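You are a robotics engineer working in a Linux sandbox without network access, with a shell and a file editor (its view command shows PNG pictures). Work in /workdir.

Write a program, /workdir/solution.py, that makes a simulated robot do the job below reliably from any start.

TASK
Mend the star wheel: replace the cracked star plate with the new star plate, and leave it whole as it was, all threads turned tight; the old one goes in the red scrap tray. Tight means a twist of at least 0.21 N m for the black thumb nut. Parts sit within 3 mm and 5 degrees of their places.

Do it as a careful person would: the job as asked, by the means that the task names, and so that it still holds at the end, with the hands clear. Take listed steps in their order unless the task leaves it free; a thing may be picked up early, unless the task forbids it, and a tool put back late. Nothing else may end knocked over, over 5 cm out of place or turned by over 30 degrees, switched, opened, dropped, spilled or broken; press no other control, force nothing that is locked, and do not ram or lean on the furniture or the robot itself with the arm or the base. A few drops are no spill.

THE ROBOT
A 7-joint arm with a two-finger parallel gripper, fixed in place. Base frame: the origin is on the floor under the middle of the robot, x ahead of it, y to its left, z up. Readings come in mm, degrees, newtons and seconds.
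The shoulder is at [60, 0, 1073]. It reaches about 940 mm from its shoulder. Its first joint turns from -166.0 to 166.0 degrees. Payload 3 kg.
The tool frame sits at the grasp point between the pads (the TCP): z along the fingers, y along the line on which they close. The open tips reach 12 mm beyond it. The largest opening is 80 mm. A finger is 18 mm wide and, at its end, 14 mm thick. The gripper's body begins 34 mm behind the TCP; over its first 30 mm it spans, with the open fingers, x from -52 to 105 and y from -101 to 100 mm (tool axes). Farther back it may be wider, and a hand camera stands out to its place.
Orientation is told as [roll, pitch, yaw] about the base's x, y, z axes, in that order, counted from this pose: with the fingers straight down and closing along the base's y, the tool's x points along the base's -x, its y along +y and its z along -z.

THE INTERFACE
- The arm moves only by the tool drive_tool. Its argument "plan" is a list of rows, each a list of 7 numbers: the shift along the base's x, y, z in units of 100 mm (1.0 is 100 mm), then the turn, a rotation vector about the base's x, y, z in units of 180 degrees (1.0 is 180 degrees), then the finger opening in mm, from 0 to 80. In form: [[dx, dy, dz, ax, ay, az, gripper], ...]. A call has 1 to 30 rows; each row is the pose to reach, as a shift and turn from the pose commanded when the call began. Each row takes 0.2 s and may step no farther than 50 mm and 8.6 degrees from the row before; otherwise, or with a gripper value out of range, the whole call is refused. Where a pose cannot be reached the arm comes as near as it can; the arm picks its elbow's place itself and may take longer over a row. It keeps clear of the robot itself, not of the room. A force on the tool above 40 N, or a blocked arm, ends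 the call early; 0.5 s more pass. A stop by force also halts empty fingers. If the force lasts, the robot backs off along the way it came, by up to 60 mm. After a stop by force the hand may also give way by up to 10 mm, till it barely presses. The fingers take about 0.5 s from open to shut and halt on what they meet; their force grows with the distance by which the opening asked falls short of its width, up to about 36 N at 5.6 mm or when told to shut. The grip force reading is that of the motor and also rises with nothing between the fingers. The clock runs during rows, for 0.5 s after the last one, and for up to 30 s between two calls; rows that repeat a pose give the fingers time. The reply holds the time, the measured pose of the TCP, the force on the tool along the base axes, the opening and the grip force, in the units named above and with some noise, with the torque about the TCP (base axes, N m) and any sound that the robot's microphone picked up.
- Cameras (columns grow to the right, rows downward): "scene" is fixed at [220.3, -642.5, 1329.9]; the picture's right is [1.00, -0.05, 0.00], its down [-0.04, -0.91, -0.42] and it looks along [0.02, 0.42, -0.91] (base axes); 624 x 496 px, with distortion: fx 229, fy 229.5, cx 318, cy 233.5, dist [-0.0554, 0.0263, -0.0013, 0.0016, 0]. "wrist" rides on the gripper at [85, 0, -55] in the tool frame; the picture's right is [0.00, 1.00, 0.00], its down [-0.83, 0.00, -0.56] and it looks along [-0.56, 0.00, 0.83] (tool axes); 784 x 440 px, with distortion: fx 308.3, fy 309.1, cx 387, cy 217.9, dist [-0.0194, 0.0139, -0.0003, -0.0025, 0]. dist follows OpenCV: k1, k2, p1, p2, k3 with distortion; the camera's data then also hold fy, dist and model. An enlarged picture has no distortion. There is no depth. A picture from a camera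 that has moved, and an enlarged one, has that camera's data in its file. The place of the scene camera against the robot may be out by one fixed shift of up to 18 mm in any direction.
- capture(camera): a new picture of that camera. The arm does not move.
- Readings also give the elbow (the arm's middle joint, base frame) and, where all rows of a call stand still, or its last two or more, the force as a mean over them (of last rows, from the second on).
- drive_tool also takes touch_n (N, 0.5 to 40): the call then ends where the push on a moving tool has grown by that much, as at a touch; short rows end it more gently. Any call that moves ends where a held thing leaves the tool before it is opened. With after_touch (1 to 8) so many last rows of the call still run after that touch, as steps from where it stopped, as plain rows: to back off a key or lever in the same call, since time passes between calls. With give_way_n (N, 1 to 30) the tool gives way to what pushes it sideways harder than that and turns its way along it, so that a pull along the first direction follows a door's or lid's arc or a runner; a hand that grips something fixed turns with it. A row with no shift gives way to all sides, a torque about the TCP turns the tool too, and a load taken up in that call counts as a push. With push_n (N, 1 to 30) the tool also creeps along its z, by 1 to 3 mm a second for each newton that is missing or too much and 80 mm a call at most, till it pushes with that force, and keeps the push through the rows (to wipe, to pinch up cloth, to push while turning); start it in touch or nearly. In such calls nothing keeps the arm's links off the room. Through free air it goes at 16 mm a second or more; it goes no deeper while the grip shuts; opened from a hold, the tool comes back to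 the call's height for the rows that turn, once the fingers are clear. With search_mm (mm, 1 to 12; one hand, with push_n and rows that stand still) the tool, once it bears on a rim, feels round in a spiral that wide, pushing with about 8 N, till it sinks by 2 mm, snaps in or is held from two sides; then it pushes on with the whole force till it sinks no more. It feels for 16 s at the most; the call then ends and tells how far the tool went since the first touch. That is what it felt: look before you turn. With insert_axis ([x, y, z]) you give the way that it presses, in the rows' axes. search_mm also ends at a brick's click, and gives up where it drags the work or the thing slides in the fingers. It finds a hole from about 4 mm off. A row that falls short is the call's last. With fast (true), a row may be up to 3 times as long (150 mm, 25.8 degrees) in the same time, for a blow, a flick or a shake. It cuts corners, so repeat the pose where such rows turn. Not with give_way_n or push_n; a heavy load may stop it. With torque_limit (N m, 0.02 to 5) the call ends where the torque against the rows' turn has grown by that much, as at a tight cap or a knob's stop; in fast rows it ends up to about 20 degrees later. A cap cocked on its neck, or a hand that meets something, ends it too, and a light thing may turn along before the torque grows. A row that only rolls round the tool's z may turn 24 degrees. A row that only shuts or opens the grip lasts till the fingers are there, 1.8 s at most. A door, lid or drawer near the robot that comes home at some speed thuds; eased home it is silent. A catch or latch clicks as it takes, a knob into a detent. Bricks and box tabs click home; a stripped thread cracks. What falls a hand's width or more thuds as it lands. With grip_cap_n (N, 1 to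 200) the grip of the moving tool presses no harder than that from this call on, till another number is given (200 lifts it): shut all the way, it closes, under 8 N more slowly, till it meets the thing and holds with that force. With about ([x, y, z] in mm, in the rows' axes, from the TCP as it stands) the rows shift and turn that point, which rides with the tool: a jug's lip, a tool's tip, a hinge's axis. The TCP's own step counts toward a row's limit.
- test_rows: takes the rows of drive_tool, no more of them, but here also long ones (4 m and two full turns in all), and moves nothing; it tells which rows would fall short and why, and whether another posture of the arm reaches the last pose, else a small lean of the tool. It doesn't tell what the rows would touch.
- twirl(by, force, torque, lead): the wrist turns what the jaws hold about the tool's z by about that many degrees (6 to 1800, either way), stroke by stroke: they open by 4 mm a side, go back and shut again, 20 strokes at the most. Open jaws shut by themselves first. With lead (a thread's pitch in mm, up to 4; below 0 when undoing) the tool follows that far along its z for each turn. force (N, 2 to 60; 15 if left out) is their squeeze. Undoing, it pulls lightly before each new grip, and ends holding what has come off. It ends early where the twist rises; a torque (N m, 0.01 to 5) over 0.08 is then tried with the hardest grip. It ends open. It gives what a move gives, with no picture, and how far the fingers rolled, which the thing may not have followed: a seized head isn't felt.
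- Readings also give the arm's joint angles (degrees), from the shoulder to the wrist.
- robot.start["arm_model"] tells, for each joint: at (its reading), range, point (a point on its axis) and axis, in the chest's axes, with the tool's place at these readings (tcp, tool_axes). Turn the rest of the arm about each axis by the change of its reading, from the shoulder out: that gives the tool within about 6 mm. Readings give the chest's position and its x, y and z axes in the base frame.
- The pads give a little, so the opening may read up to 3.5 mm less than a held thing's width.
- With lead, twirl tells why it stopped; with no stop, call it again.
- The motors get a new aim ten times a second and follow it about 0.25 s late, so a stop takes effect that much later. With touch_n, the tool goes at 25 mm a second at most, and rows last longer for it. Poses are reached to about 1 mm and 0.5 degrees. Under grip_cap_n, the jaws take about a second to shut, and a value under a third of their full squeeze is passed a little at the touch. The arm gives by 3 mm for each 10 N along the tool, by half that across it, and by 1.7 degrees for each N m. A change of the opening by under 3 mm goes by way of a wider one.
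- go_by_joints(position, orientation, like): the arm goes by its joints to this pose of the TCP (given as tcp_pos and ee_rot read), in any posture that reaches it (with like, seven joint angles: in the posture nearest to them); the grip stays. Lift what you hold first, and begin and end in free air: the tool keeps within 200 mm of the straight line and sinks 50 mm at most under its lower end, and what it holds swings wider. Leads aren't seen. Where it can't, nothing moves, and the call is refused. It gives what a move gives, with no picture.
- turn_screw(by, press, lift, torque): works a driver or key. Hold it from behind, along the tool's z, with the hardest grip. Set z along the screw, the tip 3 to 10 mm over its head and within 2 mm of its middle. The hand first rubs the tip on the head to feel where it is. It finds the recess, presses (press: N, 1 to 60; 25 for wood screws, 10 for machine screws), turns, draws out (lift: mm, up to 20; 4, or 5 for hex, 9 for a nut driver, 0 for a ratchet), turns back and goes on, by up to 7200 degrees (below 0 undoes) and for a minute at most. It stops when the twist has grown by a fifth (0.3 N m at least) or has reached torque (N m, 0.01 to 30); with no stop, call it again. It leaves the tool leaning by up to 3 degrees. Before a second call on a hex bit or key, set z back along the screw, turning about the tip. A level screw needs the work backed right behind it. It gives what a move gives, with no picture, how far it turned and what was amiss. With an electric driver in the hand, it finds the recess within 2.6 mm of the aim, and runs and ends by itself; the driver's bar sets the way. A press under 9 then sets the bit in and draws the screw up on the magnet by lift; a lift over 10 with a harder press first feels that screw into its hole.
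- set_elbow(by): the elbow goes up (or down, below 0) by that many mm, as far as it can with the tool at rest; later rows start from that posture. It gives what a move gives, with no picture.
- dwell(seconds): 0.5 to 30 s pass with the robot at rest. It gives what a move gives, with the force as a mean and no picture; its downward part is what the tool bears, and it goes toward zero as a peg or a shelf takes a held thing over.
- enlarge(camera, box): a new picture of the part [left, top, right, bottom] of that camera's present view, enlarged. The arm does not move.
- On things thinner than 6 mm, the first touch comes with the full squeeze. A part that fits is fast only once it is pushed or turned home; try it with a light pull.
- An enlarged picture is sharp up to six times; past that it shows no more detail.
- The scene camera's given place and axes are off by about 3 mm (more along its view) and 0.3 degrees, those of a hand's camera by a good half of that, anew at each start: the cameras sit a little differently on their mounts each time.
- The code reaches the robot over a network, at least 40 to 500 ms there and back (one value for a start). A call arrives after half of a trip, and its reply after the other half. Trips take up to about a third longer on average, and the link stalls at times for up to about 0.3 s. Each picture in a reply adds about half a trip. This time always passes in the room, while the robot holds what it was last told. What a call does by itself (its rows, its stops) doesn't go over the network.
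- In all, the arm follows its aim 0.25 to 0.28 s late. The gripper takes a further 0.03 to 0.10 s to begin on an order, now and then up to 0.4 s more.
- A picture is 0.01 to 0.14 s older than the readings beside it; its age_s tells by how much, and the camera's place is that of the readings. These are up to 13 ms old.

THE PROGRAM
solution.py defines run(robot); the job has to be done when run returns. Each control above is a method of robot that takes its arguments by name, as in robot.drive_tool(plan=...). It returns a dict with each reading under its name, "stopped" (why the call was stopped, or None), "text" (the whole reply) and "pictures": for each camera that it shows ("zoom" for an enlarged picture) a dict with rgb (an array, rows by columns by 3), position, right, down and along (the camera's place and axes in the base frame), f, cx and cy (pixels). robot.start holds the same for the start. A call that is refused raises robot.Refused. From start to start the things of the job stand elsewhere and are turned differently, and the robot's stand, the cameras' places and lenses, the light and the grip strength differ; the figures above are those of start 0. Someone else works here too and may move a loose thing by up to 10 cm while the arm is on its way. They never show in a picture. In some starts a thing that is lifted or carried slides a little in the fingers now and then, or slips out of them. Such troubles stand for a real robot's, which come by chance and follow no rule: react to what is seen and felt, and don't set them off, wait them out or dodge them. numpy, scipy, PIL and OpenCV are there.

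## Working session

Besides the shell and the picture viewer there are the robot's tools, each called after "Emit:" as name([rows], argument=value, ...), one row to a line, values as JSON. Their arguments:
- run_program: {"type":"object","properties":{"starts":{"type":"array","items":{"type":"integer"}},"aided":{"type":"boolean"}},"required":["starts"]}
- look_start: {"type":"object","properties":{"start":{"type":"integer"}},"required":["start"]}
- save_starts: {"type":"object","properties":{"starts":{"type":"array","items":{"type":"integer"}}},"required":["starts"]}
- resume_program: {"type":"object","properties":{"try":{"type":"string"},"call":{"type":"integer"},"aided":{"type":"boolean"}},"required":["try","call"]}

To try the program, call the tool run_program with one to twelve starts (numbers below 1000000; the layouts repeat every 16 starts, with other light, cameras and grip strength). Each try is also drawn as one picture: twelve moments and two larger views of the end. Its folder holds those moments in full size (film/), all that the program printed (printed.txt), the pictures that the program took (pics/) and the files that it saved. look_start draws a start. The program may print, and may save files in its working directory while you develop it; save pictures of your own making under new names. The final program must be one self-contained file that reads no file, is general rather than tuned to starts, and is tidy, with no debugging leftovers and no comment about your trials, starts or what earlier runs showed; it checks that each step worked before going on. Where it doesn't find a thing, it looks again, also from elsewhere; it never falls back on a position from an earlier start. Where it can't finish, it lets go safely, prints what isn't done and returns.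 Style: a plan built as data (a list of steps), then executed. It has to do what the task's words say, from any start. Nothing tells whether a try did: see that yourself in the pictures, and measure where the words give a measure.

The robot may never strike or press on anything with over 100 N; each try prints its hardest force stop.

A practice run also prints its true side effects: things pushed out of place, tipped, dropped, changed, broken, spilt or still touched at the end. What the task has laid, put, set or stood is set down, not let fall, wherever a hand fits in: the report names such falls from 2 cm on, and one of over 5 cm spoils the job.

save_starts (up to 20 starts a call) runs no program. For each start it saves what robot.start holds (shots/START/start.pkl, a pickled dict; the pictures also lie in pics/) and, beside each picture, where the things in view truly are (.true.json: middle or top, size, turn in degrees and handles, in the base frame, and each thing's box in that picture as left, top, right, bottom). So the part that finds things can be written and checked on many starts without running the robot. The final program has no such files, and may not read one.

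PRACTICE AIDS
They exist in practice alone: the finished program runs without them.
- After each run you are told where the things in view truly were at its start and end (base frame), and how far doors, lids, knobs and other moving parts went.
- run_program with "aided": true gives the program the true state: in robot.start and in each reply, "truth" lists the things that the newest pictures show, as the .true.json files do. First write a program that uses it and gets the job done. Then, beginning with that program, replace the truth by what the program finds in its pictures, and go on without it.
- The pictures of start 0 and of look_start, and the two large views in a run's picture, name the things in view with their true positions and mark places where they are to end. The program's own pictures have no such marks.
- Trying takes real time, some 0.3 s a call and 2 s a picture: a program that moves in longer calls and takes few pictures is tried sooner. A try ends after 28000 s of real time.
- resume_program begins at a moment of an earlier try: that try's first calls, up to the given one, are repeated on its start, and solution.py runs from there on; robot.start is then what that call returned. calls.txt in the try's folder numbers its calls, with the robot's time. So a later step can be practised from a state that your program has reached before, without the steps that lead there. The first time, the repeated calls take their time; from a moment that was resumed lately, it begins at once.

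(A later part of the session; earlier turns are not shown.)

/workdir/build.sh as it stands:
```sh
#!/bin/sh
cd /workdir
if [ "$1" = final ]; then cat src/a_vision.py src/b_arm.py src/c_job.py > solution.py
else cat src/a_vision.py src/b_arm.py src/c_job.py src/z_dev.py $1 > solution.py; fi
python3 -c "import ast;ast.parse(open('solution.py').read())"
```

```bash
cd /workdir && cat src/a_vision.py src/b_arm.py; sed -n 312,322p src/c_job.py
```

```text
"""Mend the star wheel: strip it, scrap the cracked plate, and build it up again on the new one.

Lengths are in mm, angles in degrees and forces in newtons, all in the base frame.
"""
from contextlib import suppress
from dataclasses import dataclass
from functools import lru_cache
from itertools import islice

import cv2
import numpy as np
from scipy import fft
from scipy.spatial.transform import Rotation as Rot

# ---------------------------------------------------------------- geometry

UP = np.array([0.0, 0.0, 1.0])


def unit(v):
    return v / np.linalg.norm(v, axis=-1, keepdims=True)


def about_z(degrees):
    return Rot.from_euler("z", degrees, degrees=True)


def about_y(degrees):
    return Rot.from_euler("y", degrees, degrees=True)


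def heading(degrees):
    a = np.radians(degrees)
    return np.stack([np.cos(a), np.sin(a), 0 * a], -1)


def bearing(v):
    return np.degrees(np.arctan2(v[1], v[0]))


def wrap(degrees, period=360):
    return (degrees + period / 2) % period - period / 2


def apart(a, b):
    """Distance as seen from above."""
    return np.linalg.norm((np.asarray(a) - b)[..., :2], axis=-1)


def at_height(p, z):
    return np.array([p[0], p[1], z], float)


def square_grid(half, step):
    span = np.arange(-int(half / step), int(half / step) + 1) * step
    return np.stack(np.meshgrid(span, span, [0.0]), -1)[:, :, 0]


class Pose:
    """A place and a turn. A part's origin is the middle of its top face."""

    def __init__(self, p=(0, 0, 0), R=None):
        self.p = np.array(p, float)
        self.R = Rot.identity() if R is None else R

    def __mul__(self, other):
        return Pose(self.apply(other.p), self.R * other.R)

    def apply(self, points):
        return np.asarray(points, float) @ self.R.as_matrix().T + self.p

    def inv(self):
        return Pose(-self.R.inv().apply(self.p), self.R.inv())

    def raised(self, by):
        return Pose(self.p + by * UP, self.R)

    def backed(self, by):
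        """Shifted along its own z; for the hand, that is away from what it points at."""
        return Pose(self.apply(by * UP), self.R)

    def nudged(self, d):
        """Shifted by d[:3] and turned about its own origin by the rotation vector d[3:]."""
        return Pose(self.p + d[:3], Rot.from_rotvec(d[3:], degrees=True) * self.R)

    @property
    def yaw(self):
        return bearing(self.R.apply([1, 0, 0]))

    @property
    def tilt(self):
        return np.degrees(np.arccos(np.clip(self.R.apply(UP)[2], -1, 1)))


def level(p, yaw):
    return Pose(p, about_z(yaw))


# ---------------------------------------------------------------- the parts' shapes

class Shape:
    """A disc with round cuts (x, y, radius); it looks the same every period degrees, or all round."""

    def __init__(self, radius, height, cuts, period=None, spacing=1.0, bevel=0.0):
        self.radius, self.height, self.cuts, self.period, self.bevel = radius, height, cuts, period, bevel
        points, normals = [], []
        for x, y, r, outward in [(0, 0, radius, 1)] + [(*cut, -1) for cut in cuts]:
            n = heading(np.linspace(0, 360, max(24, int(2 * np.pi * r / spacing)), endpoint=False))
            p = np.array([x, y, 0]) + r * n
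            real = self.solid(p - 0.5 * outward * n)
            points.append(p[real])
            normals.append(outward * n[real])
        self.points, self.normals = np.vstack(points), np.vstack(normals)

    def solid(self, p):
        inside = np.hypot(p[..., 0], p[..., 1]) < self.radius
        for x, y, r in self.cuts:
            inside &= np.hypot(p[..., 0] - x, p[..., 1] - y) > r
        return inside

    @property
    def face(self):
        """Points on the top face."""
        return self.points - min(0.2 * self.radius, 5.0) * self.normals

    def edges(self, eye):
        """Points and directions of the edges that an eye, given in the part's frame, sees."""
        along = np.cross(UP, self.normals)
        outer = (self.points * self.normals).sum(1, keepdims=True) > 0
        foot = self.points - (self.height - self.bevel) * UP
        sight = eye - foot
        shown = (sight * self.normals).sum(1) > 0.15 * np.linalg.norm(sight, axis=1)
        for share in (0.05, 0.15, 0.3, 0.65, 1.0):
            shown &= ~self.solid(foot + sight * share * self.height / np.maximum(sight[:, 2:], 1e-3))
        points = [self.points - self.bevel * outer * self.normals, foot[shown]]
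        directions = [along, along[shown]]
        distance = np.hypot(eye[0], eye[1])
        if self.period is None and distance > 1.5 * self.radius:
            depths = -np.arange(1.0, self.height)[:, None] * UP
            for side in (-1, 1):
                angle = bearing(eye) + side * np.degrees(np.arccos(self.radius / distance))
                points.append(self.radius * heading(angle) + depths)
                directions.append(np.tile(UP, (len(depths), 1)))
        return np.vstack(points), np.vstack(directions)

    @lru_cache(maxsize=8)
    def templates(self, step, size):
        """Yaws, and for each the spectrum of the top outline on a grid, with its normals at doubled angle."""
        yaws = [0.0] if self.period is None else np.arange(0, self.period / 2, 5.0)
        templates = np.zeros((len(yaws), size, size), np.complex64)
        for yaw, template in zip(yaws, templates):
            cells = np.round(about_z(yaw).apply(self.points) / step).astype(int)
            normals = about_z(yaw).apply(self.normals)
            np.add.at(template, (cells[:, 1], cells[:, 0]), (normals[:, 0] + 1j * normals[:, 1]) ** 2 / len(normals))
        return yaws, fft.fft2(templates).conj()


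STUDS = 37.0 * heading(np.array([0, 120, 240]))


def star_plate(pocket):
    cuts = [(x, y, pocket) for x, y, _ in 78.2 * heading(np.arange(30, 360, 60))]
    cuts += [(x, y, 4.75) for x, y, _ in STUDS] + [(0, 0, 15.75)]
    return Shape(86.0, 10.0, cuts, period=120, spacing=2.0)


WHITE_PLATE = star_plate(19.5)
GREEN_PLATE = star_plate(24.5)
NUT_HEAD = Shape(13.6, 10.0, [(0, 0, 4.5)])
TUBE = Shape(9.0, 40.0, [(0, 0, 4.7)], bevel=0.3)
TRAY_HALF, TRAY_HEIGHT, TRAY_FLOOR = 110.0, 28.0, 4.0
TRAY_RIM = np.array([TRAY_HALF * heading(a) + run * heading(a + 90)
                     for a in range(0, 360, 90) for run in np.linspace(-TRAY_HALF, TRAY_HALF, 45)])


# ---------------------------------------------------------------- seeing

class View:
    """A picture with its camera. A hand camera is placed by the hand's pose and its mount."""

    def __init__(self, picture, hand=None, mount=None, hidden=()):
        self.rgb = cv2.GaussianBlur(picture["rgb"].astype(np.float32), (0, 0), 0.6)
        self.focal = np.array([picture["f"], picture.get("fy") or picture["f"]])
        self.centre = np.array([picture["cx"], picture["cy"]])
        self.dist = np.zeros(5) if picture.get("dist") is None else np.array(picture["dist"], float)
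        self.hand = hand
        self.pose = self.given_pose(picture) if hand is None else hand * mount
        self.usable = np.zeros(self.rgb.shape[:2], np.uint8)
        self.usable[4:-4, 4:-4] = 1
        for corners in hidden:
            cv2.fillConvexPoly(self.usable, cv2.convexHull(self.project(corners).astype(np.int32)), 0)

    @staticmethod
    def given_pose(picture):
        axes = np.array([picture[k] for k in ("right", "down", "along")], float)
        return Pose(picture["position"], Rot.from_matrix(axes.T))

    def project(self, points):
        q = self.pose.inv().apply(points)
        depth = np.maximum(q[..., 2], 1e-3)
        x, y = np.clip(q[..., 0] / depth, -3, 3), np.clip(q[..., 1] / depth, -3, 3)
        k1, k2, p1, p2, k3 = self.dist
        r2 = np.minimum(x * x + y * y, 4)
        g = 1 + r2 * (k1 + r2 * (k2 + r2 * k3))
        bent = [x * g + 2 * p1 * x * y + p2 * (r2 + 2 * x * x), y * g + p1 * (r2 + 2 * y * y) + 2 * p2 * x * y]
        return np.stack(bent, -1) * self.focal + self.centre

    def sample(self, pixels, image=None, how=cv2.INTER_LINEAR):
        grid = np.asarray(pixels, np.float32).reshape(-1, pixels.shape[-2], 2)
        found = cv2.remap(self.rgb if image is None else image, grid, None, how, borderMode=cv2.BORDER_REPLICATE)
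        return found.reshape(pixels.shape[:-1] + found.shape[2:])

    def shows(self, pixels):
        return self.sample(pixels, self.usable, cv2.INTER_NEAREST) > 0

    def colour(self, points):
        """The median colour at those of the points that show."""
        pixels = self.project(points)
        shown = self.shows(pixels)
        return np.median(self.sample(pixels)[shown], 0) + 1 if shown.any() else np.full(3, np.nan)

    def edge_map(self, grid):
        """The edges on a grid of points, as complex numbers at doubled angle."""
        pixels = self.project(grid)
        image = np.log(self.sample(pixels) + 12)
        slope = (cv2.Sobel(image, cv2.CV_32F, 1, 0) + 1j * cv2.Sobel(image, cv2.CV_32F, 0, 1)) / 8
        shown = cv2.erode(self.shows(pixels).astype(np.uint8), np.ones((3, 3), np.uint8))
        return shown * (slope ** 2).mean(2) / ((np.abs(slope) ** 2).mean(2) + 0.02 ** 2)


def match(view, shape, plane, reach, step, count):
    """Scores and poses in a plane, within reach of its origin, where the part's top outline lies on edges."""
    grid = square_grid(reach + shape.radius + 2 * step, step)
    size = fft.next_fast_len(len(grid))
    yaws, templates = shape.templates(step, size)
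    scores = fft.ifft2(fft.fft2(view.edge_map(plane.apply(grid)), (size, size)) * templates).real
    scores = scores[:, :len(grid), :len(grid)]
    best = scores.max(0) * (apart(grid, 0) <= reach)
    found = []
    for _ in range(count):
        row, column = np.unravel_index(best.argmax(), best.shape)
        if best[row, column] < 0.15:
            break
        yaw = yaws[scores[:, row, column].argmax()]
        found.append((float(best[row, column]), plane * level(grid[row, column], yaw)))
        best[apart(grid, grid[row, column]) < shape.radius] = 0
    return found


def trace(view, shape, pose, reach):
    """For the part's edge points: the nearest clear edge in the picture, within reach pixels."""
    points, directions = shape.edges(pose.inv().apply(view.pose.p))
    pixels = view.project(pose.apply(points))
    keep = view.shows(pixels)
    if keep.sum() < 10:
        return None
    points, pixels = points[keep], pixels[keep]
    along = unit(view.project(pose.apply(points + 0.1 * directions[keep])) - pixels + 1e-9)
    across = along[:, ::-1] * [1, -1]
    steps = np.arange(-reach - 1.5, reach + 1.51, 0.5)
    lines = pixels[:, None] + steps[:, None] * across[:, None]
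    colour = sum(view.sample(lines + s * along[:, None], how=cv2.INTER_CUBIC) for s in (-1, 0, 1)) / 3
    rise = np.linalg.norm(colour[:, 2:] - colour[:, :-2], axis=2)
    mid, left, right = rise[:, 1:-1], rise[:, :-2], rise[:, 2:]
    floor = 1.5 + 0.015 * colour.mean((1, 2))[:, None]
    peak = (mid >= left) & (mid > right) & (mid > floor)
    merit = peak * np.sqrt(mid) * np.exp(-0.5 * (steps[2:-2] / (0.6 * reach)) ** 2)
    i, k = np.arange(len(points)), merit.argmax(1)
    bend = np.minimum(left[i, k] - 2 * mid[i, k] + right[i, k], -1e-6)
    offset = steps[2:-2][k] + np.clip(0.25 * (left[i, k] - right[i, k]) / bend, -0.5, 0.5)
    weight = (merit[i, k] > 0) * np.minimum(1, mid[i, k] / (4 * floor[:, 0]))
    return points, pixels + offset[:, None] * across, across, weight


def fit(views, shape, start, slack, reaches=(8, 5, 3, 2, 2), mount=None):
    """Fit a part's pose to the edges in the views; with a mount, fit the hand camera's mount too.

    slack tells how far x, y, z and the turns about them may be off (0 keeps one fixed).
    Gives the pose, the share of the edge points in view that lie on an edge, and the mount.
    """
    slack = np.r_[slack, [] if mount is None else [2.5, 2.5, 2.5, 0.4, 0.4, 0.4]]
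    live = np.flatnonzero(slack)
    prior = 1 / slack[live] ** 2
    x = np.zeros(len(slack))

    def misses(x):
        pose = start.nudged(x[:6])
        if mount is not None:
            for view in views:
                view.pose = view.hand * mount.nudged(x[6:])
        return np.concatenate([((v.project(pose.apply(p)) - goal) * n).sum(1) for v, (p, goal, n, _) in traced])

    for reach in reaches:
        traced = [(v, t) for v in views if (t := trace(v, shape, start.nudged(x[:6]), reach))]
        if not traced:
            return start, 0.0, mount
        strength = np.concatenate([t[3] for _, t in traced])
        miss = misses(x)
        slope = np.stack([(misses(x + 0.01 * np.eye(len(x))[j]) - miss) / 0.01 for j in live], 1)
        step = np.zeros(len(live))
        for width in np.geomspace(reach, max(0.5, reach / 5), 5):
            weighted = slope.T * strength / (1 + ((miss + slope @ step) / width) ** 2) ** 2
            step = -np.linalg.solve(weighted @ slope + np.diag(prior), weighted @ miss + prior * x[live])
        x[live] += step
        share = np.mean((np.abs(misses(x)) < 1.0) & (strength > 0))
    return start.nudged(x[:6]), float(share), None if mount is None else mount.nudged(x[6:])


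# ---------------------------------------------------------------- the arm

class Trouble(Exception):
    """Something went amiss that another try may mend."""


class Arm:
    """Moves the hand. The hand's pose has its origin at the TCP; unturned, the fingers point down."""

    def __init__(self, robot):
        self.robot = robot
        self.note(robot.start)
        self.home = self.pose
        self.opening = min(80.0, self.width)
        self.mount = self.pose.inv() * View.given_pose(robot.start["pictures"]["wrist"])
        self.shoulder = robot.start["chest position"] + np.array(robot.start["arm_model"]["point"][1])
        self.least_width = 0.0    # under which the fingers have lost what they held

    @property
    def holding(self):
        return self.width > self.least_width > 0

    def note(self, reply):
        self.pose = Pose(reply["tcp_pos"], Rot.from_euler("xyz", reply["ee_rot"], degrees=True))
        self.width = reply["gripper_width"]
        self.wrist_angle = reply["joint angles"][6]
        self.torque = np.array(reply["wrist_torque"])
        self.stopped = reply["stopped"] or ""

    def follow(self, poses, **options):
        """Go through the poses, one a row. Tells whether nothing stopped the hand."""
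        for first in range(0, len(poses), 20):
            turn_back = self.pose.R.inv()
            rows = [[*(pose.p - self.pose.p) / 100, *(pose.R * turn_back).as_rotvec() / np.pi, self.opening]
                    for pose in poses[first:first + 20]]
            self.note(self.robot.drive_tool(plan=np.array(rows).tolist(), **options))
            if self.width < self.least_width or "left the tool" in self.stopped:
                raise Trouble("it slipped out of the fingers")
            if self.stopped:
                return False
        return True

    def line(self, goal, pace, **options):
        """Go straight to goal, pace mm a row."""
        way = np.r_[goal.p - self.pose.p, (goal.R * self.pose.R.inv()).as_rotvec(degrees=True)]
        rows = int(max(np.linalg.norm(way[:3]) / pace, np.linalg.norm(way[3:]) / 6)) + 1
        return self.follow([self.pose.nudged(way * k / rows) for k in range(1, rows + 1)], **options)

    def feel(self, goal, pace, touch=5.0):
        """Go straight to goal, yielding sideways. Tells whether the hand got there untouched."""
        return self.line(goal, pace, give_way_n=1.5, touch_n=touch)

    def is_at(self, goal, mm, degrees):
        turn = np.degrees((goal.R * self.pose.R.inv()).magnitude())
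        return np.linalg.norm(self.pose.p - goal.p) < mm and turn < degrees

    def settle(self, goal):
        """Come to rest very close to goal, in free air."""
        for _ in range(4):
            if not self.line(goal, 8, give_way_n=5.0, touch_n=8.0):
                raise Trouble("the hand met something")
            if apart(self.pose.p, goal.p) < 0.4 and self.is_at(goal, 1.5, 0.5):
                return
        if not self.is_at(goal, 2.5, 2):
            raise Trouble("the hand did not get to its place")

    def swing(self, goal):
        """Go to goal on an arc round the shoulder, turning the way that leaves the wrist more room."""
        ends = [(bearing(h.p - self.shoulder), apart(h.p, self.shoulder), h.p[2], h.yaw,
                 *(about_z(-h.yaw) * h.R).as_rotvec(degrees=True)) for h in (self.pose, goal)]
        start, way = np.array(ends[0]), np.subtract(ends[1], ends[0])
        way[0] = wrap(way[0])
        way[3] = min(wrap(way[3]) + np.array([0, -360, 360]),
                     key=lambda turn: max(abs(self.wrist_angle + way[0] - turn + 45), 145) + abs(turn) / 100)
        length = np.linalg.norm([np.radians(way[0]) * max(ends[0][1], ends[1][1]), way[1], way[2]])
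        rows = int(max(length / 35, np.linalg.norm(way[3:]) / 8)) + 1
        poses = []
        for k in range(1, rows + 1):
            angle, radius, z, yaw, *lean = start + way * k / rows
            poses.append(Pose(at_height(self.shoulder + radius * heading(angle), z),
                              about_z(yaw) * Rot.from_rotvec(lean, degrees=True)))
        return self.follow(poses)

    def rise(self, height):
        if self.pose.p[2] < height - 4:
            self.line(self.pose.raised(height - self.pose.p[2]), 20)

    def travel(self, goal, height):
        """Go up to at least that height, higher with a leaning hand, across, and down to goal."""
        height += 2.5 * max(0.0, self.pose.tilt - 3, goal.tilt - 3)
        self.rise(height)
        above = goal.raised(max(0.0, height - goal.p[2]))
        if not any(self.swing(above) and self.is_at(above, 6, 4) for _ in range(2)):
            raise Trouble("the hand did not get to its place")
        if goal.p[2] < height - 1 and not self.line(goal, 20):
            raise Trouble("the hand met something")

    def grip(self, opening, **options):
        self.opening, self.least_width = min(80.0, float(opening)), 0.0
        self.follow([self.pose] * 3, **options)

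    def twirl(self, by, force, torque):
        self.least_width = 0.0
        self.note(self.robot.twirl(by=by, force=force, torque=torque, lead=float(np.sign(by)) * PITCH))
        self.opening = 0.0 if "still held" in self.stopped else min(80.0, self.width)

    def fingers(self):
        """The corners of the pads and of the shanks, in the hand's frame."""
        pad = [(x, y, z) for x in (-10, 10) for y in (-1, 15.5) for z in (-13, 9)]
        shank = [(x, y, 3) for x in (-10.5, 10.5) for y in (8, 17)] + [(x, y, 40) for x in (-13, 13) for y in (4, 29)]
        return [(np.array(piece) + [0, self.width / 2, 0]) * [1, side, 1] for piece in (pad, shank) for side in (-1, 1)]

    def view(self, hand=None, hidden=()):
        """A picture from the wrist, in the base frame, or in that frame in which the hand has the given pose."""
        if hand is None:
            self.note(self.robot.dwell(seconds=0.5))    # the hand creeps on a little after a move
            hand = self.pose
        picture = self.robot.capture(camera="wrist")["pictures"]["wrist"]
        return View(picture, hand, self.mount, [hand.apply(corners) for corners in [*self.fingers(), *hidden]])
        options = [(part.pose * grip, 0) for grip in part.kind.grips]
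        if part.kind.is_plate:
            options += [(part.pose * level((0, 0, 0), 60) * grip, 200) for grip in part.kind.grips]
        return min(options, key=lambda option: self.awkwardness(option[0], part) + option[1])[0]

    def hand_for(self, place, turn):
        """The hand's pose that brings the held part to that place, turned by any multiple of turn."""
        hands = [place * level((0, 0, 0), yaw) * self.in_hand.inv() for yaw in range(0, 360, turn)]
        return min(hands, key=lambda hand: self.awkwardness(hand, self.held))

    def reach_over(self, part):
```

```bash
cd /workdir && cat src/z_dev.py; ls runs | tail -20
```

```text
# ======================= development only
import time as _time, traceback as _tb
np.set_printoptions(suppress=True, linewidth=200)
_S = dict(t=0, truth=[], n=0, job=None, last=None)
def _w(p):
    j = _S['job']
    if j is None or j.wheel is None: return f"{p.p.round(1)} yaw {p.yaw:.1f}"
    q = j.wheel.inv() * p
    return f"{q.p.round(1)} r{q.R.as_rotvec(degrees=True).round(1)}"
def _h(p): return f"{p.p.round(1)} r{p.R.as_rotvec(degrees=True).round(1)}"
_print = print
def _file(*a):
    with open('log.txt', 'a') as f: _print(*a, file=f)
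def print(*a): _file('PRINT', *a); _print(*a)
def _log(*a): _file(f"  [{_S['n']} {_S['t']:.0f}s]", *a)
def _truth(key=''):
    j = _S['job']; out = []
    if j.wheel is None: return ''
    for t in _S['truth']:
        if key in t['name'] and 'centre' in t:
            c = np.array(t['centre']) + [0, 0, t['size'][2] / 2]
            out.append(f"{t['name'].split()[-1] if 'plate' not in t['name'] else t['name'].split()[0]}{j.wheel.inv().apply(c).round(0).astype(int).tolist()}" + (f"tilt{t['tilt']}" if t['tilt'] else ''))
    return ' '.join(out)
class _R:
    def __init__(s, r): s.r = r; s.start = r.start; s.Refused = r.Refused
    def __getattr__(s, k):
        f = getattr(s.r, k)
        def g(**kw):
            r = f(**kw); _S['n'] += 1; _S['t'] = r.get('t', _S['t'])
            if 'truth' in r and k in ('capture',): _S['truth'] = r['truth']
            snd = [l for l in r['text'].split('\n') if l.startswith(('sound', 'heard', 'short', 'row', 'note'))]
            if k == 'twirl' or r.get('stopped') or snd:
                P = Pose(r['tcp_pos'], Rot.from_euler('xyz', r['ee_rot'], degrees=True))
                _log(k, 'at', _w(P), 'F', r['wrist_force'], 'T', r['wrist_torque'], 'w', r['gripper_width'], r.get('fingers rolled', ''), (r['stopped'] or '').replace('the force on the tool changed by as much as was asked','TOUCH').split('; the commanded')[0][:120], snd or '')
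            return r
        return g
def _wrap(cls, name, after):
    f = getattr(cls, name)
    def g(self, *a, **k):
        r = f(self, *a, **k); after(self, r, *a); return r
    g.__name__ = name; setattr(cls, name, g)
def _name(j, p): return next(n for n, q in j.parts.items() if q is p)
_rec = recognise
def recognise(view, kind, guess):
    r = _rec(view, kind, guess); _S['last'] = r; return r
_fit = fit
def fit(views, shape, *a, **k):
    r = _fit(views, shape, *a, **k); _S.setdefault('fits', []).append(r[1]); return r
_conf = Job.confirm
def _confirm(j, v, p, g):
    r = _conf(v, p, g)
    _log('confirm', _name(j, p), 'OK' if r else 'NO', f"{_S['last'][0]:.2f}", _w(_S['last'][1]), 'off', (_S['last'][1].p - g.p).round(1), '| true', _truth(_name(j, p).split()[0]))
    return r
Job.confirm = _confirm
_tray = tray_in
def tray_in(v, c):
    r = _tray(v, c); _log('tray', r[0] and _w(r[0]), f"in view {r[1]:.2f}", '| true', _truth('tray')); return r
_wrap(Job, 'candidates', lambda j, r, v, p, *a: _log('candidates', _name(j, p), [_w(x) for x in r]))
_reg = Job.regard
def _regard(j):
    _S['fits'] = []; before = j.in_hand
    try: _reg(j)
    finally: _log('regard', _h(j.in_hand), f"share {_S['fits'][0]:.2f}/{max(_S['fits']):.2f}", 'was', _h(before), 'w', j.arm.width)
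Job.regard = _regard
_wrap(Job, 'choose_berth', lambda j, r, p, s: _log('berth', _name(j, p), j.wheel.inv().apply(p.berth).round()))
_wrap(Job, 'touch_down', lambda j, r, h: _log('down: dz', round(j.arm.pose.p[2] - h.p[2], 1), 'part at', _w(j.arm.pose * j.in_hand)))
_wrap(Job, 'take_hold', lambda j, r, p: _log('hold', _name(j, p), 'w', j.arm.width, _h(j.in_hand)))
_line = Arm.line
def _line2(a, goal, pace, **k):
    r = _line(a, goal, pace, **k)
    if pace == 1 and not k: _log('twist', round(a.pose.yaw, 1), a.torque[2])
    return r
Arm.line = _line2
_do = Job.do
def _do2(j, step, *names):
    _S['job'] = j; t0 = _time.process_time(); _file('==', step.__name__, *names)
    r = _do(j, step, *names)
    if step.__name__ == 'survey' and r: _log('wheel', _h(j.wheel), 'mount', _h(j.arm.mount), 'share', round(_S['fits'][-1], 2))
    _log('done; cpu', round(_time.process_time() - t0, 1), _truth())
    return r
Job.do = _do2
_run = run
def run(robot):
    try: _run(_R(robot))
    except Exception: _tb.print_exc(); print(_tb.format_exc())
016_start4
016_start5
016_start6
016_start7
016_start8
016_start9
017_start12
017_start15
017_start7
018_start12
018_start15
018_start6
019_start12
019_start15
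020_start10
020_start11
020_start15
020_start3
020_start4
020_start7
```

```bash
cd /workdir && ./build.sh final && wc -l solution.py && grep -n -i -E "truth|open\(|fumble|_log|debug" solution.py; python3 -m pyflakes solution.py 2>&1 | head; md5sum solution.py
```

```text
1085 solution.py
python3.13: No module named pyflakes
503477cd9f4e67cbca6bc3def68dada5  solution.py
```

Emit:
run_program(starts=[1600,1601,1602,1605,1606,1608,1609,1612,1613,1614])

```text
start 1600: the program ran to its end; ended at 1715 s after 604 calls; force stops 0; side effects: none; picture: runs/021_start1600/film.png
truly, at the start (base frame, mm): new star plate middle [693.0, -382.0, 763.0], turned -123.0 degrees; spacer middle [501.0, -526.0, 806.0], turned -135.0 degrees; spacer middle [456.0, -572.0, 806.0], turned -135.0 degrees; white star plate middle [491.0, -562.0, 831.0], turned -135.0 degrees; black thumb nut middle [518.0, -588.0, 844.0], turned -135.0 degrees; black thumb nut middle [501.0, -526.0, 844.0], turned -135.0 degrees; black thumb nut middle [456.0, -572.0, 844.0], turned -135.0 degrees; cracked star plate middle [491.0, -562.0, 781.0], turned -135.0 degrees; red scrap tray top [297.0, -750.0, 744.0], turned -135.0 degrees
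truly, at the end (base frame, mm): new star plate middle [492.0, -562.0, 781.0], turned -135.0 degrees; spacer middle [517.0, -588.0, 806.0], turned -134.0 degrees; white star plate middle [491.0, -562.0, 831.0], turned -134.0 degrees; black thumb nut middle [518.0, -588.0, 844.0], turned 65.0 degrees; black thumb nut middle [501.0, -526.0, 844.0], turned 66.0 degrees; black thumb nut middle [456.0, -572.0, 844.0], turned 61.0 degrees; cracked star plate middle [296.0, -753.0, 749.0], turned -135.0 degrees; red scrap tray top [296.0, -751.0, 744.0], turned -135.0 degrees; scrap tray middle [296.0, -751.0, 754.0], turned -135.0 degrees; leaflet middle [776.0, -707.0, 873.0], turned -146.0 degrees
nut 1 is tight: 0.42 N m
nut 2 is tight: 0.33 N m
nut 3 is tight: 0.36 N m
The wheel is mended.

start 1601: the program ran to its end; ended at 1938 s after 646 calls; force stops 0; side effects: none; picture: runs/021_start1601/film.png
truly, at the start (base frame, mm): new star plate middle [382.0, 764.0, 763.0], turned -33.0 degrees; spacer middle [588.0, 588.0, 806.0], turned -45.0 degrees; spacer middle [526.0, 572.0, 806.0], turned -45.0 degrees; white star plate middle [562.0, 562.0, 831.0], turned -45.0 degrees; black thumb nut middle [588.0, 588.0, 844.0], turned -45.0 degrees; black thumb nut middle [526.0, 572.0, 844.0], turned -45.0 degrees; black thumb nut middle [572.0, 526.0, 844.0], turned -45.0 degrees; cracked star plate middle [562.0, 562.0, 781.0], turned -45.0 degrees; red scrap tray top [750.0, 368.0, 744.0], turned -45.0 degrees
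truly, at the end (base frame, mm): new star plate middle [562.0, 563.0, 781.0], turned -45.0 degrees; spacer middle [588.0, 588.0, 806.0], turned -45.0 degrees; white star plate middle [562.0, 562.0, 831.0], turned -45.0 degrees; black thumb nut middle [588.0, 588.0, 844.0], turned 146.0 degrees; black thumb nut middle [526.0, 572.0, 844.0], turned 145.0 degrees; black thumb nut middle [572.0, 526.0, 844.0], turned 154.0 degrees; cracked star plate middle [750.0, 367.0, 749.0], turned -45.0 degrees; red scrap tray top [749.0, 369.0, 744.0], turned -45.0 degrees; scrap tray middle [749.0, 369.0, 754.0], turned -45.0 degrees
mount nut 3: the fingers shut to 0.0 mm
nut 1 is tight: 0.35 N m
nut 2 is tight: 0.36 N m
nut 3 is tight: 0.43 N m
The wheel is mended.

start 1602: the program ran to its end; ended at 918 s after 305 calls; force stops 0; side effects: none; picture: runs/021_start1602/film.png
truly, at the start (base frame, mm): new star plate middle [382.0, 764.0, 763.0], turned -33.0 degrees; spacer middle [588.0, 588.0, 806.0], turned -45.0 degrees; spacer middle [526.0, 572.0, 806.0], turned -45.0 degrees; spacer middle [572.0, 526.0, 806.0], turned -45.0 degrees; white star plate middle [562.0, 562.0, 831.0], turned -45.0 degrees; black thumb nut middle [588.0, 588.0, 844.0], turned -45.0 degrees; black thumb nut middle [526.0, 572.0, 844.0], turned -45.0 degrees; black thumb nut middle [572.0, 526.0, 844.0], turned -45.0 degrees; cracked star plate middle [562.0, 562.0, 781.0], turned -45.0 degrees; red scrap tray top [750.0, 368.0, 744.0], turned -45.0 degrees
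truly, at the end (base frame, mm): new star plate middle [382.0, 764.0, 763.0], turned -33.0 degrees; spacer middle [399.0, 426.0, 760.0], turned -45.0 degrees; spacer middle [492.0, 303.0, 749.0], turned 10.0 degrees; spacer middle [572.0, 527.0, 806.0], turned -45.0 degrees; white star plate middle [351.0, 555.0, 745.0], turned -42.0 degrees; black thumb nut middle [463.0, 451.0, 748.0], turned -47.0 degrees; black thumb nut middle [534.0, 415.0, 748.0], turned -30.0 degrees; black thumb nut middle [556.0, 347.0, 748.0], turned -46.0 degrees; cracked star plate middle [562.0, 562.0, 781.0], turned -45.0 degrees; red scrap tray top [750.0, 368.0, 744.0], turned -45.0 degrees; scrap tray middle [750.0, 368.0, 754.0], turned -45.0 degrees; leaflet middle [712.0, 893.0, 873.0], turned -38.0 degrees
lay aside spacer 2: it slipped out of the fingers
lay aside spacer 2: it is no longer there
lay aside spacer 2: it is no longer there
lay aside spacer 2: it is no longer there
lay aside spacer 2: it is no longer there
lay aside spacer 2: it is no longer there
Not done: lay aside spacer 2; lay aside spacer 3; scrap cracked plate; mount new plate; mount spacer 1; mount spacer 2; mount spacer 3; mount white plate; mount nut 1; mount nut 2; mount nut 3; tighten nut 1; tighten nut 2; tighten nut 3; stand clear

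start 1605: the program ran to its end; ended at 1819 s after 630 calls; force stops 1, the hardest at 40 N; side effects: none; picture: runs/021_start1605/film.png
truly, at the start (base frame, mm): new star plate middle [382.0, 764.0, 763.0], turned -33.0 degrees; spacer middle [588.0, 588.0, 806.0], turned -45.0 degrees; spacer middle [526.0, 572.0, 806.0], turned -45.0 degrees; spacer middle [572.0, 526.0, 806.0], turned -45.0 degrees; white star plate middle [562.0, 562.0, 831.0], turned -45.0 degrees; black thumb nut middle [588.0, 588.0, 844.0], turned -45.0 degrees; black thumb nut middle [526.0, 572.0, 844.0], turned -45.0 degrees; black thumb nut middle [572.0, 526.0, 844.0], turned -45.0 degrees; cracked star plate middle [562.0, 562.0, 781.0], turned -45.0 degrees; red scrap tray top [750.0, 368.0, 744.0], turned -45.0 degrees
truly, at the end (base frame, mm): new star plate middle [562.0, 562.0, 781.0], turned -45.0 degrees; spacer middle [588.0, 588.0, 806.0], turned -44.0 degrees; spacer middle [572.0, 526.0, 806.0], turned -45.0 degrees; white star plate middle [563.0, 562.0, 831.0], turned -45.0 degrees; black thumb nut middle [588.0, 588.0, 844.0], turned 151.0 degrees; black thumb nut middle [526.0, 572.0, 844.0], turned 151.0 degrees; black thumb nut middle [572.0, 526.0, 844.0], turned 148.0 degrees; cracked star plate middle [752.0, 367.0, 749.0], turned -45.0 degrees; red scrap tray top [750.0, 367.0, 744.0], turned -45.0 degrees; scrap tray middle [750.0, 367.0, 754.0], turned -45.0 degrees
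nut 1 is tight: 0.47 N m
nut 2 is tight: 0.36 N m
nut 3 is tight: 0.35 N m
The wheel is mended.

start 1606: the program ran to its end; ended at 937 s after 324 calls; force stops 0; side effects: none; picture: runs/021_start1606/film.png
truly, at the start (base frame, mm): new star plate middle [382.0, 764.0, 763.0], turned -33.0 degrees; spacer middle [588.0, 588.0, 806.0], turned -45.0 degrees; spacer middle [526.0, 572.0, 806.0], turned -45.0 degrees; spacer middle [572.0, 527.0, 806.0], turned -45.0 degrees; white star plate middle [562.0, 562.0, 831.0], turned -45.0 degrees; black thumb nut middle [588.0, 588.0, 844.0], turned -45.0 degrees; black thumb nut middle [526.0, 572.0, 844.0], turned -45.0 degrees; black thumb nut middle [572.0, 527.0, 844.0], turned -45.0 degrees; cracked star plate middle [562.0, 562.0, 781.0], turned -45.0 degrees; red scrap tray top [749.0, 368.0, 744.0], turned -45.0 degrees; scrap tray middle [749.0, 368.0, 754.0], turned -45.0 degrees
truly, at the end (base frame, mm): new star plate middle [382.0, 764.0, 763.0], turned -33.0 degrees; spacer middle [557.0, 333.0, 760.0], turned -45.0 degrees; spacer middle [527.0, 572.0, 806.0], turned -43.0 degrees; spacer middle [571.0, 527.0, 806.0], turned -45.0 degrees; white star plate middle [350.0, 558.0, 745.0], turned -45.0 degrees; black thumb nut middle [461.0, 450.0, 748.0], turned -47.0 degrees; black thumb nut middle [534.0, 414.0, 748.0], turned -41.0 degrees; black thumb nut middle [494.0, 358.0, 748.0], turned -46.0 degrees; cracked star plate middle [562.0, 562.0, 781.0], turned -45.0 degrees; red scrap tray top [749.0, 368.0, 744.0], turned -45.0 degrees; leaflet middle [680.0, 834.0, 873.0], turned -48.0 degrees
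lay aside spacer 2: it slipped out of the fingers
lay aside spacer 2: the hand did not get to its place
lay aside spacer 2: the hand did not get to its place
lay aside spacer 2: the hand did not get to its place
lay aside spacer 2: the hand did not get to its place
lay aside spacer 2: the hand did not get to its place
Not done: lay aside spacer 2; lay aside spacer 3; scrap cracked plate; mount new plate; mount spacer 1; mount spacer 2; mount spacer 3; mount white plate; mount nut 1; mount nut 2; mount nut 3; tighten nut 1; tighten nut 2; tighten nut 3; stand clear

start 1608: the simulator could not run this start; take another

start 1609: the program ran to its end; ended at 1677 s after 632 calls; force stops 0; side effects: none; picture: runs/021_start1609/film.png
truly, at the start (base frame, mm): new star plate middle [523.0, 481.0, 763.0], turned -33.0 degrees; spacer middle [730.0, 305.0, 806.0], turned -45.0 degrees; spacer middle [668.0, 289.0, 806.0], turned -45.0 degrees; spacer middle [713.0, 244.0, 806.0], turned -45.0 degrees; white star plate middle [704.0, 279.0, 831.0], turned -45.0 degrees; black thumb nut middle [730.0, 305.0, 844.0], turned -45.0 degrees; black thumb nut middle [668.0, 289.0, 844.0], turned -45.0 degrees; black thumb nut middle [713.0, 244.0, 844.0], turned -45.0 degrees; cracked star plate middle [704.0, 279.0, 781.0], turned -45.0 degrees; red scrap tray top [891.0, 85.0, 744.0], turned -45.0 degrees
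truly, at the end (base frame, mm): new star plate middle [703.0, 279.0, 781.0], turned -45.0 degrees; spacer middle [729.0, 306.0, 806.0], turned -45.0 degrees; white star plate middle [704.0, 279.0, 831.0], turned -44.0 degrees; black thumb nut middle [730.0, 305.0, 844.0], turned 158.0 degrees; black thumb nut middle [668.0, 289.0, 844.0], turned 149.0 degrees; black thumb nut middle [713.0, 244.0, 844.0], turned 157.0 degrees; cracked star plate middle [893.0, 88.0, 749.0], turned -74.0 degrees; red scrap tray top [891.0, 85.0, 744.0], turned -45.0 degrees; scrap tray middle [891.0, 85.0, 754.0], turned -45.0 degrees
nut 1 is tight: 0.37 N m
nut 2 is tight: 0.34 N m
nut 3 is tight: 0.39 N m
The wheel is mended.

start 1612: the program ran to its end; ended at 1869 s after 624 calls; force stops 0; side effects: none; picture: runs/021_start1612/film.png
truly, at the start (base frame, mm): new star plate middle [382.0, 764.0, 763.0], turned -33.0 degrees; spacer middle [526.0, 572.0, 806.0], turned -45.0 degrees; white star plate middle [562.0, 562.0, 831.0], turned -45.0 degrees; black thumb nut middle [588.0, 588.0, 844.0], turned -45.0 degrees; black thumb nut middle [526.0, 572.0, 844.0], turned -45.0 degrees; black thumb nut middle [572.0, 527.0, 844.0], turned -45.0 degrees; cracked star plate middle [562.0, 562.0, 781.0], turned -45.0 degrees; red scrap tray top [749.0, 368.0, 744.0], turned -45.0 degrees
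truly, at the end (base frame, mm): new star plate middle [562.0, 562.0, 781.0], turned -45.0 degrees; spacer middle [588.0, 588.0, 806.0], turned -45.0 degrees; white star plate middle [562.0, 562.0, 831.0], turned -45.0 degrees; black thumb nut middle [588.0, 588.0, 844.0], turned 142.0 degrees; black thumb nut middle [526.0, 572.0, 844.0], turned 141.0 degrees; black thumb nut middle [572.0, 527.0, 844.0], turned 148.0 degrees; cracked star plate middle [751.0, 369.0, 749.0], turned -45.0 degrees; red scrap tray top [749.0, 368.0, 744.0], turned -45.0 degrees; scrap tray middle [749.0, 368.0, 754.0], turned -45.0 degrees
nut 1 is tight: 0.45 N m
nut 2 is tight: 0.43 N m
nut 3 is tight: 0.35 N m
The wheel is mended.

start 1613: the program ran to its end; ended at 1677 s after 631 calls; force stops 0; side effects: none; picture: runs/021_start1613/film.png
truly, at the start (base frame, mm): new star plate middle [240.0, 622.0, 763.0], turned -33.0 degrees; spacer middle [447.0, 447.0, 806.0], turned -45.0 degrees; white star plate middle [421.0, 421.0, 831.0], turned -45.0 degrees; black thumb nut middle [447.0, 447.0, 844.0], turned -45.0 degrees; black thumb nut middle [385.0, 430.0, 844.0], turned -45.0 degrees; black thumb nut middle [430.0, 385.0, 844.0], turned -45.0 degrees; cracked star plate middle [421.0, 421.0, 781.0], turned -45.0 degrees; red scrap tray top [608.0, 226.0, 744.0], turned -45.0 degrees; scrap tray middle [608.0, 226.0, 754.0], turned -45.0 degrees
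truly, at the end (base frame, mm): new star plate middle [421.0, 421.0, 781.0], turned -45.0 degrees; spacer middle [447.0, 446.0, 806.0], turned -45.0 degrees; white star plate middle [421.0, 421.0, 831.0], turned -44.0 degrees; black thumb nut middle [447.0, 447.0, 844.0], turned 159.0 degrees; black thumb nut middle [385.0, 430.0, 844.0], turned 152.0 degrees; black thumb nut middle [430.0, 385.0, 844.0], turned 151.0 degrees; cracked star plate middle [611.0, 226.0, 749.0], turned -45.0 degrees; red scrap tray top [608.0, 226.0, 744.0], turned -45.0 degrees; scrap tray middle [608.0, 226.0, 754.0], turned -45.0 degrees
nut 1 is tight: 0.36 N m
nut 2 is tight: 0.37 N m
nut 3 is tight: 0.40 N m
The wheel is mended.

start 1614: the program ran to its end; ended at 1234 s after 535 calls; force stops 0; side effects: none; picture: runs/021_start1614/film.png
truly, at the start (base frame, mm): new star plate middle [810.0, 320.0, 763.0], turned -78.0 degrees; spacer middle [777.0, 82.0, 806.0], turned -90.0 degrees; spacer middle [777.0, 18.0, 806.0], turned -90.0 degrees; white star plate middle [795.0, 50.0, 831.0], turned -90.0 degrees; black thumb nut middle [832.0, 50.0, 844.0], turned -90.0 degrees; black thumb nut middle [777.0, 82.0, 844.0], turned -90.0 degrees; black thumb nut middle [777.0, 18.0, 844.0], turned -90.0 degrees; cracked star plate middle [795.0, 50.0, 781.0], turned -90.0 degrees; red scrap tray top [790.0, -220.0, 744.0], turned -90.0 degrees
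truly, at the end (base frame, mm): new star plate middle [794.0, 50.0, 781.0], turned -90.0 degrees; spacer middle [831.0, 50.0, 806.0], turned -90.0 degrees; spacer middle [776.0, 82.0, 806.0], turned -90.0 degrees; spacer middle [571.0, 81.0, 760.0], turned -91.0 degrees; white star plate middle [642.0, 197.0, 745.0], turned -90.0 degrees; black thumb nut middle [660.0, -15.0, 748.0], turned -92.0 degrees; black thumb nut middle [643.0, 53.0, 748.0], turned -94.0 degrees; black thumb nut middle [643.0, -83.0, 748.0], turned -91.0 degrees; cracked star plate middle [788.0, -220.0, 749.0], turned -90.0 degrees; red scrap tray top [790.0, -220.0, 744.0], turned -90.0 degrees; scrap tray middle [790.0, -220.0, 754.0], turned -90.0 degrees
mount spacer 3: it rests 45.7 mm too high
mount spacer 3: it rests 4.8 mm too high
mount spacer 3: it rests 4.7 mm too high
mount spacer 3: it rests 4.5 mm too high
mount spacer 3: it rests 4.6 mm too high
mount spacer 3: it rests 4.4 mm too high
Not done: mount spacer 3; mount white plate; mount nut 1; mount nut 2; mount nut 3; tighten nut 1; tighten nut 2; tighten nut 3; stand clear
```

```bash
cd /workdir; ls runs/021_start1602 runs/021_start1602/pics | head -40; ls runs/021_start1602/pics | wc -l; tail -n 75 runs/021_start1602/calls.txt | cut -c1-260
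```

```text
runs/021_start1602:
calls.txt
film
film.png
pics
printed.txt
solution.py

runs/021_start1602/pics:
000_scene.json
000_scene.png
000_wrist.json
000_wrist.png
002_scene.json
002_scene.png
004_wrist.json
004_wrist.png
008_wrist.json
008_wrist.png
013_wrist.json
013_wrist.png
017_wrist.json
017_wrist.png
022_wrist.json
022_wrist.png
027_wrist.json
027_wrist.png
030_wrist.json
030_wrist.png
034_wrist.json
034_wrist.png
038_wrist.json
038_wrist.png
042_wrist.json
042_wrist.png
045_wrist.json
045_wrist.png
049_wrist.json
049_wrist.png
053_wrist.json
138
231 806.8 s capture
232 809.4 s drive_tool
233 809.7 s capture
234 811.0 s drive_tool
235 813.2 s drive_tool
236 814.9 s drive_tool
237 816.7 s drive_tool
238 818.6 s drive_tool
239 819.6 s drive_tool
240 821.0 s dwell
241 821.3 s capture
242 823.7 s drive_tool
243 825.0 s dwell
244 825.4 s capture
245 826.7 s drive_tool
246 828.0 s dwell
247 828.4 s capture
248 830.4 s drive_tool
249 831.7 s dwell
250 832.1 s capture
251 835.5 s drive_tool
252 836.8 s dwell
253 837.1 s capture
254 840.0 s drive_tool
255 841.4 s dwell
256 841.7 s capture
257 843.6 s drive_tool
258 845.4 s drive_tool
259 846.7 s dwell
260 847.1 s capture
261 848.9 s drive_tool
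262 850.8 s drive_tool
263 852.4 s drive_tool
264 853.4 s drive_tool
265 854.8 s dwell
266 855.1 s capture
267 857.7 s drive_tool
268 859.5 s drive_tool
269 860.9 s dwell
270 861.2 s capture
271 863.0 s drive_tool
272 865.1 s drive_tool
273 866.7 s drive_tool
274 868.4 s drive_tool
275 869.8 s dwell
276 870.2 s capture
277 872.0 s drive_tool
278 873.8 s drive_tool
279 875.1 s dwell
280 875.5 s capture
281 877.1 s drive_tool
282 879.0 s drive_tool
283 880.6 s drive_tool
284 881.7 s drive_tool
285 883.1 s dwell
286 883.4 s capture
287 888.5 s drive_tool
288 889.9 s drive_tool
289 891.8 s drive_tool
290 893.1 s dwell
291 893.5 s capture
292 895.3 s drive_tool
293 897.4 s drive_tool
294 899.1 s drive_tool
295 903.9 s drive_tool
296 905.4 s drive_tool
297 906.7 s dwell
298 907.1 s capture
299 908.9 s drive_tool
300 910.7 s drive_tool
301 912.1 s dwell
302 912.5 s capture
303 914.1 s drive_tool
304 915.9 s drive_tool
305 917.5 s drive_tool
```

View /workdir/runs/021_start1602/film.png

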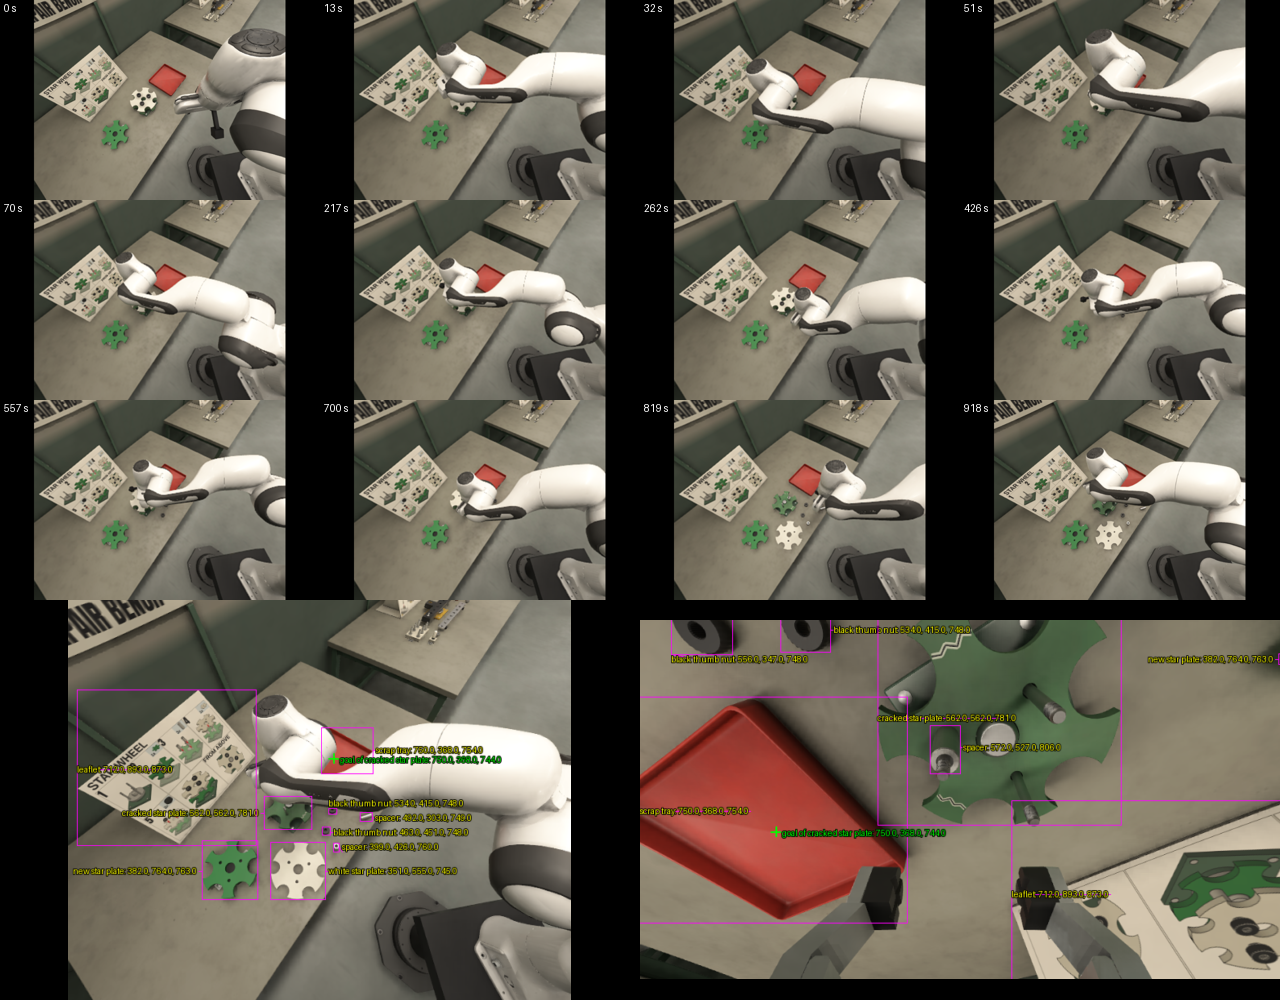

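```bash
cd /workdir && cat tmp/mont.py; ls runs/021_start1602/pics | grep png | tail -22 | tr '\n' ' '; echo; sed -n 195,240p runs/021_start1602/calls.txt | tr '\n' ';'; echo; cat runs/021_start1602/pics/231_wrist.json
```

```text
import sys, cv2, numpy as np
out=sys.argv[1]; cols=int(sys.argv[2]); sc=float(sys.argv[3]); fs=sys.argv[4:]
ims=[cv2.imread(f) for f in fs]
h=max(i.shape[0] for i in ims); w=max(i.shape[1] for i in ims)
T=[]
for i,f in zip(ims,fs):
    c=np.zeros((h,w,3),np.uint8); c[:i.shape[0],:i.shape[1]]=i
    c=cv2.resize(c,None,fx=sc,fy=sc,interpolation=cv2.INTER_AREA if sc<1 else cv2.INTER_CUBIC)
    cv2.putText(c,f.split('/')[-1][:-4],(5,18),0,0.55,(0,255,255),1); T.append(c)
while len(T)%cols: T.append(np.zeros_like(T[0]))
cv2.imwrite(out,np.vstack([np.hstack(T[i:i+cols]) for i in range(0,len(T),cols)]))
229_wrist.png 242_wrist.png 245_wrist.png 248_wrist.png 252_wrist.png 259_wrist.png 261_wrist.png 270_wrist.png 273_wrist.png 276_wrist.png 279_wrist.png 282_wrist.png 285_wrist.png 289_wrist.png 295_wrist.png 299_wrist.png 306_wrist.png 310_wrist.png 316_wrist.png 321_wrist.png 328_wrist.png 333_wrist.png 
195 754.1 s drive_tool;196 755.2 s drive_tool;197 755.6 s capture;198 758.3 s drive_tool;199 758.6 s capture;200 759.9 s drive_tool;201 761.7 s drive_tool;202 762.1 s capture;203 764.2 s drive_tool;204 765.3 s drive_tool;205 766.3 s drive_tool;206 767.4 s drive_tool;207 769.1 s drive_tool;208 771.8 s drive_tool;209 773.4 s drive_tool;210 775.4 s drive_tool;211 777.5 s drive_tool;212 778.5 s drive_tool;213 779.9 s dwell;214 780.2 s capture;215 782.0 s drive_tool;216 783.4 s dwell;217 783.7 s capture;218 787.0 s drive_tool;219 788.4 s dwell;220 788.8 s capture;221 790.8 s drive_tool;222 792.3 s drive_tool;223 793.7 s dwell;224 794.0 s capture;225 795.9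 s drive_tool;226 797.0 s drive_tool;227 799.2 s drive_tool;228 800.8 s drive_tool;229 805.3 s drive_tool;230 806.4 s drive_tool;231 806.8 s capture;232 809.4 s drive_tool;233 809.7 s capture;234 811.0 s drive_tool;235 813.2 s drive_tool;236 814.9 s drive_tool;237 816.7 s drive_tool;238 818.6 s drive_tool;239 819.6 s drive_tool;240 821.0 s dwell;cat: runs/021_start1602/pics/231_wrist.json: No such file or directory
```

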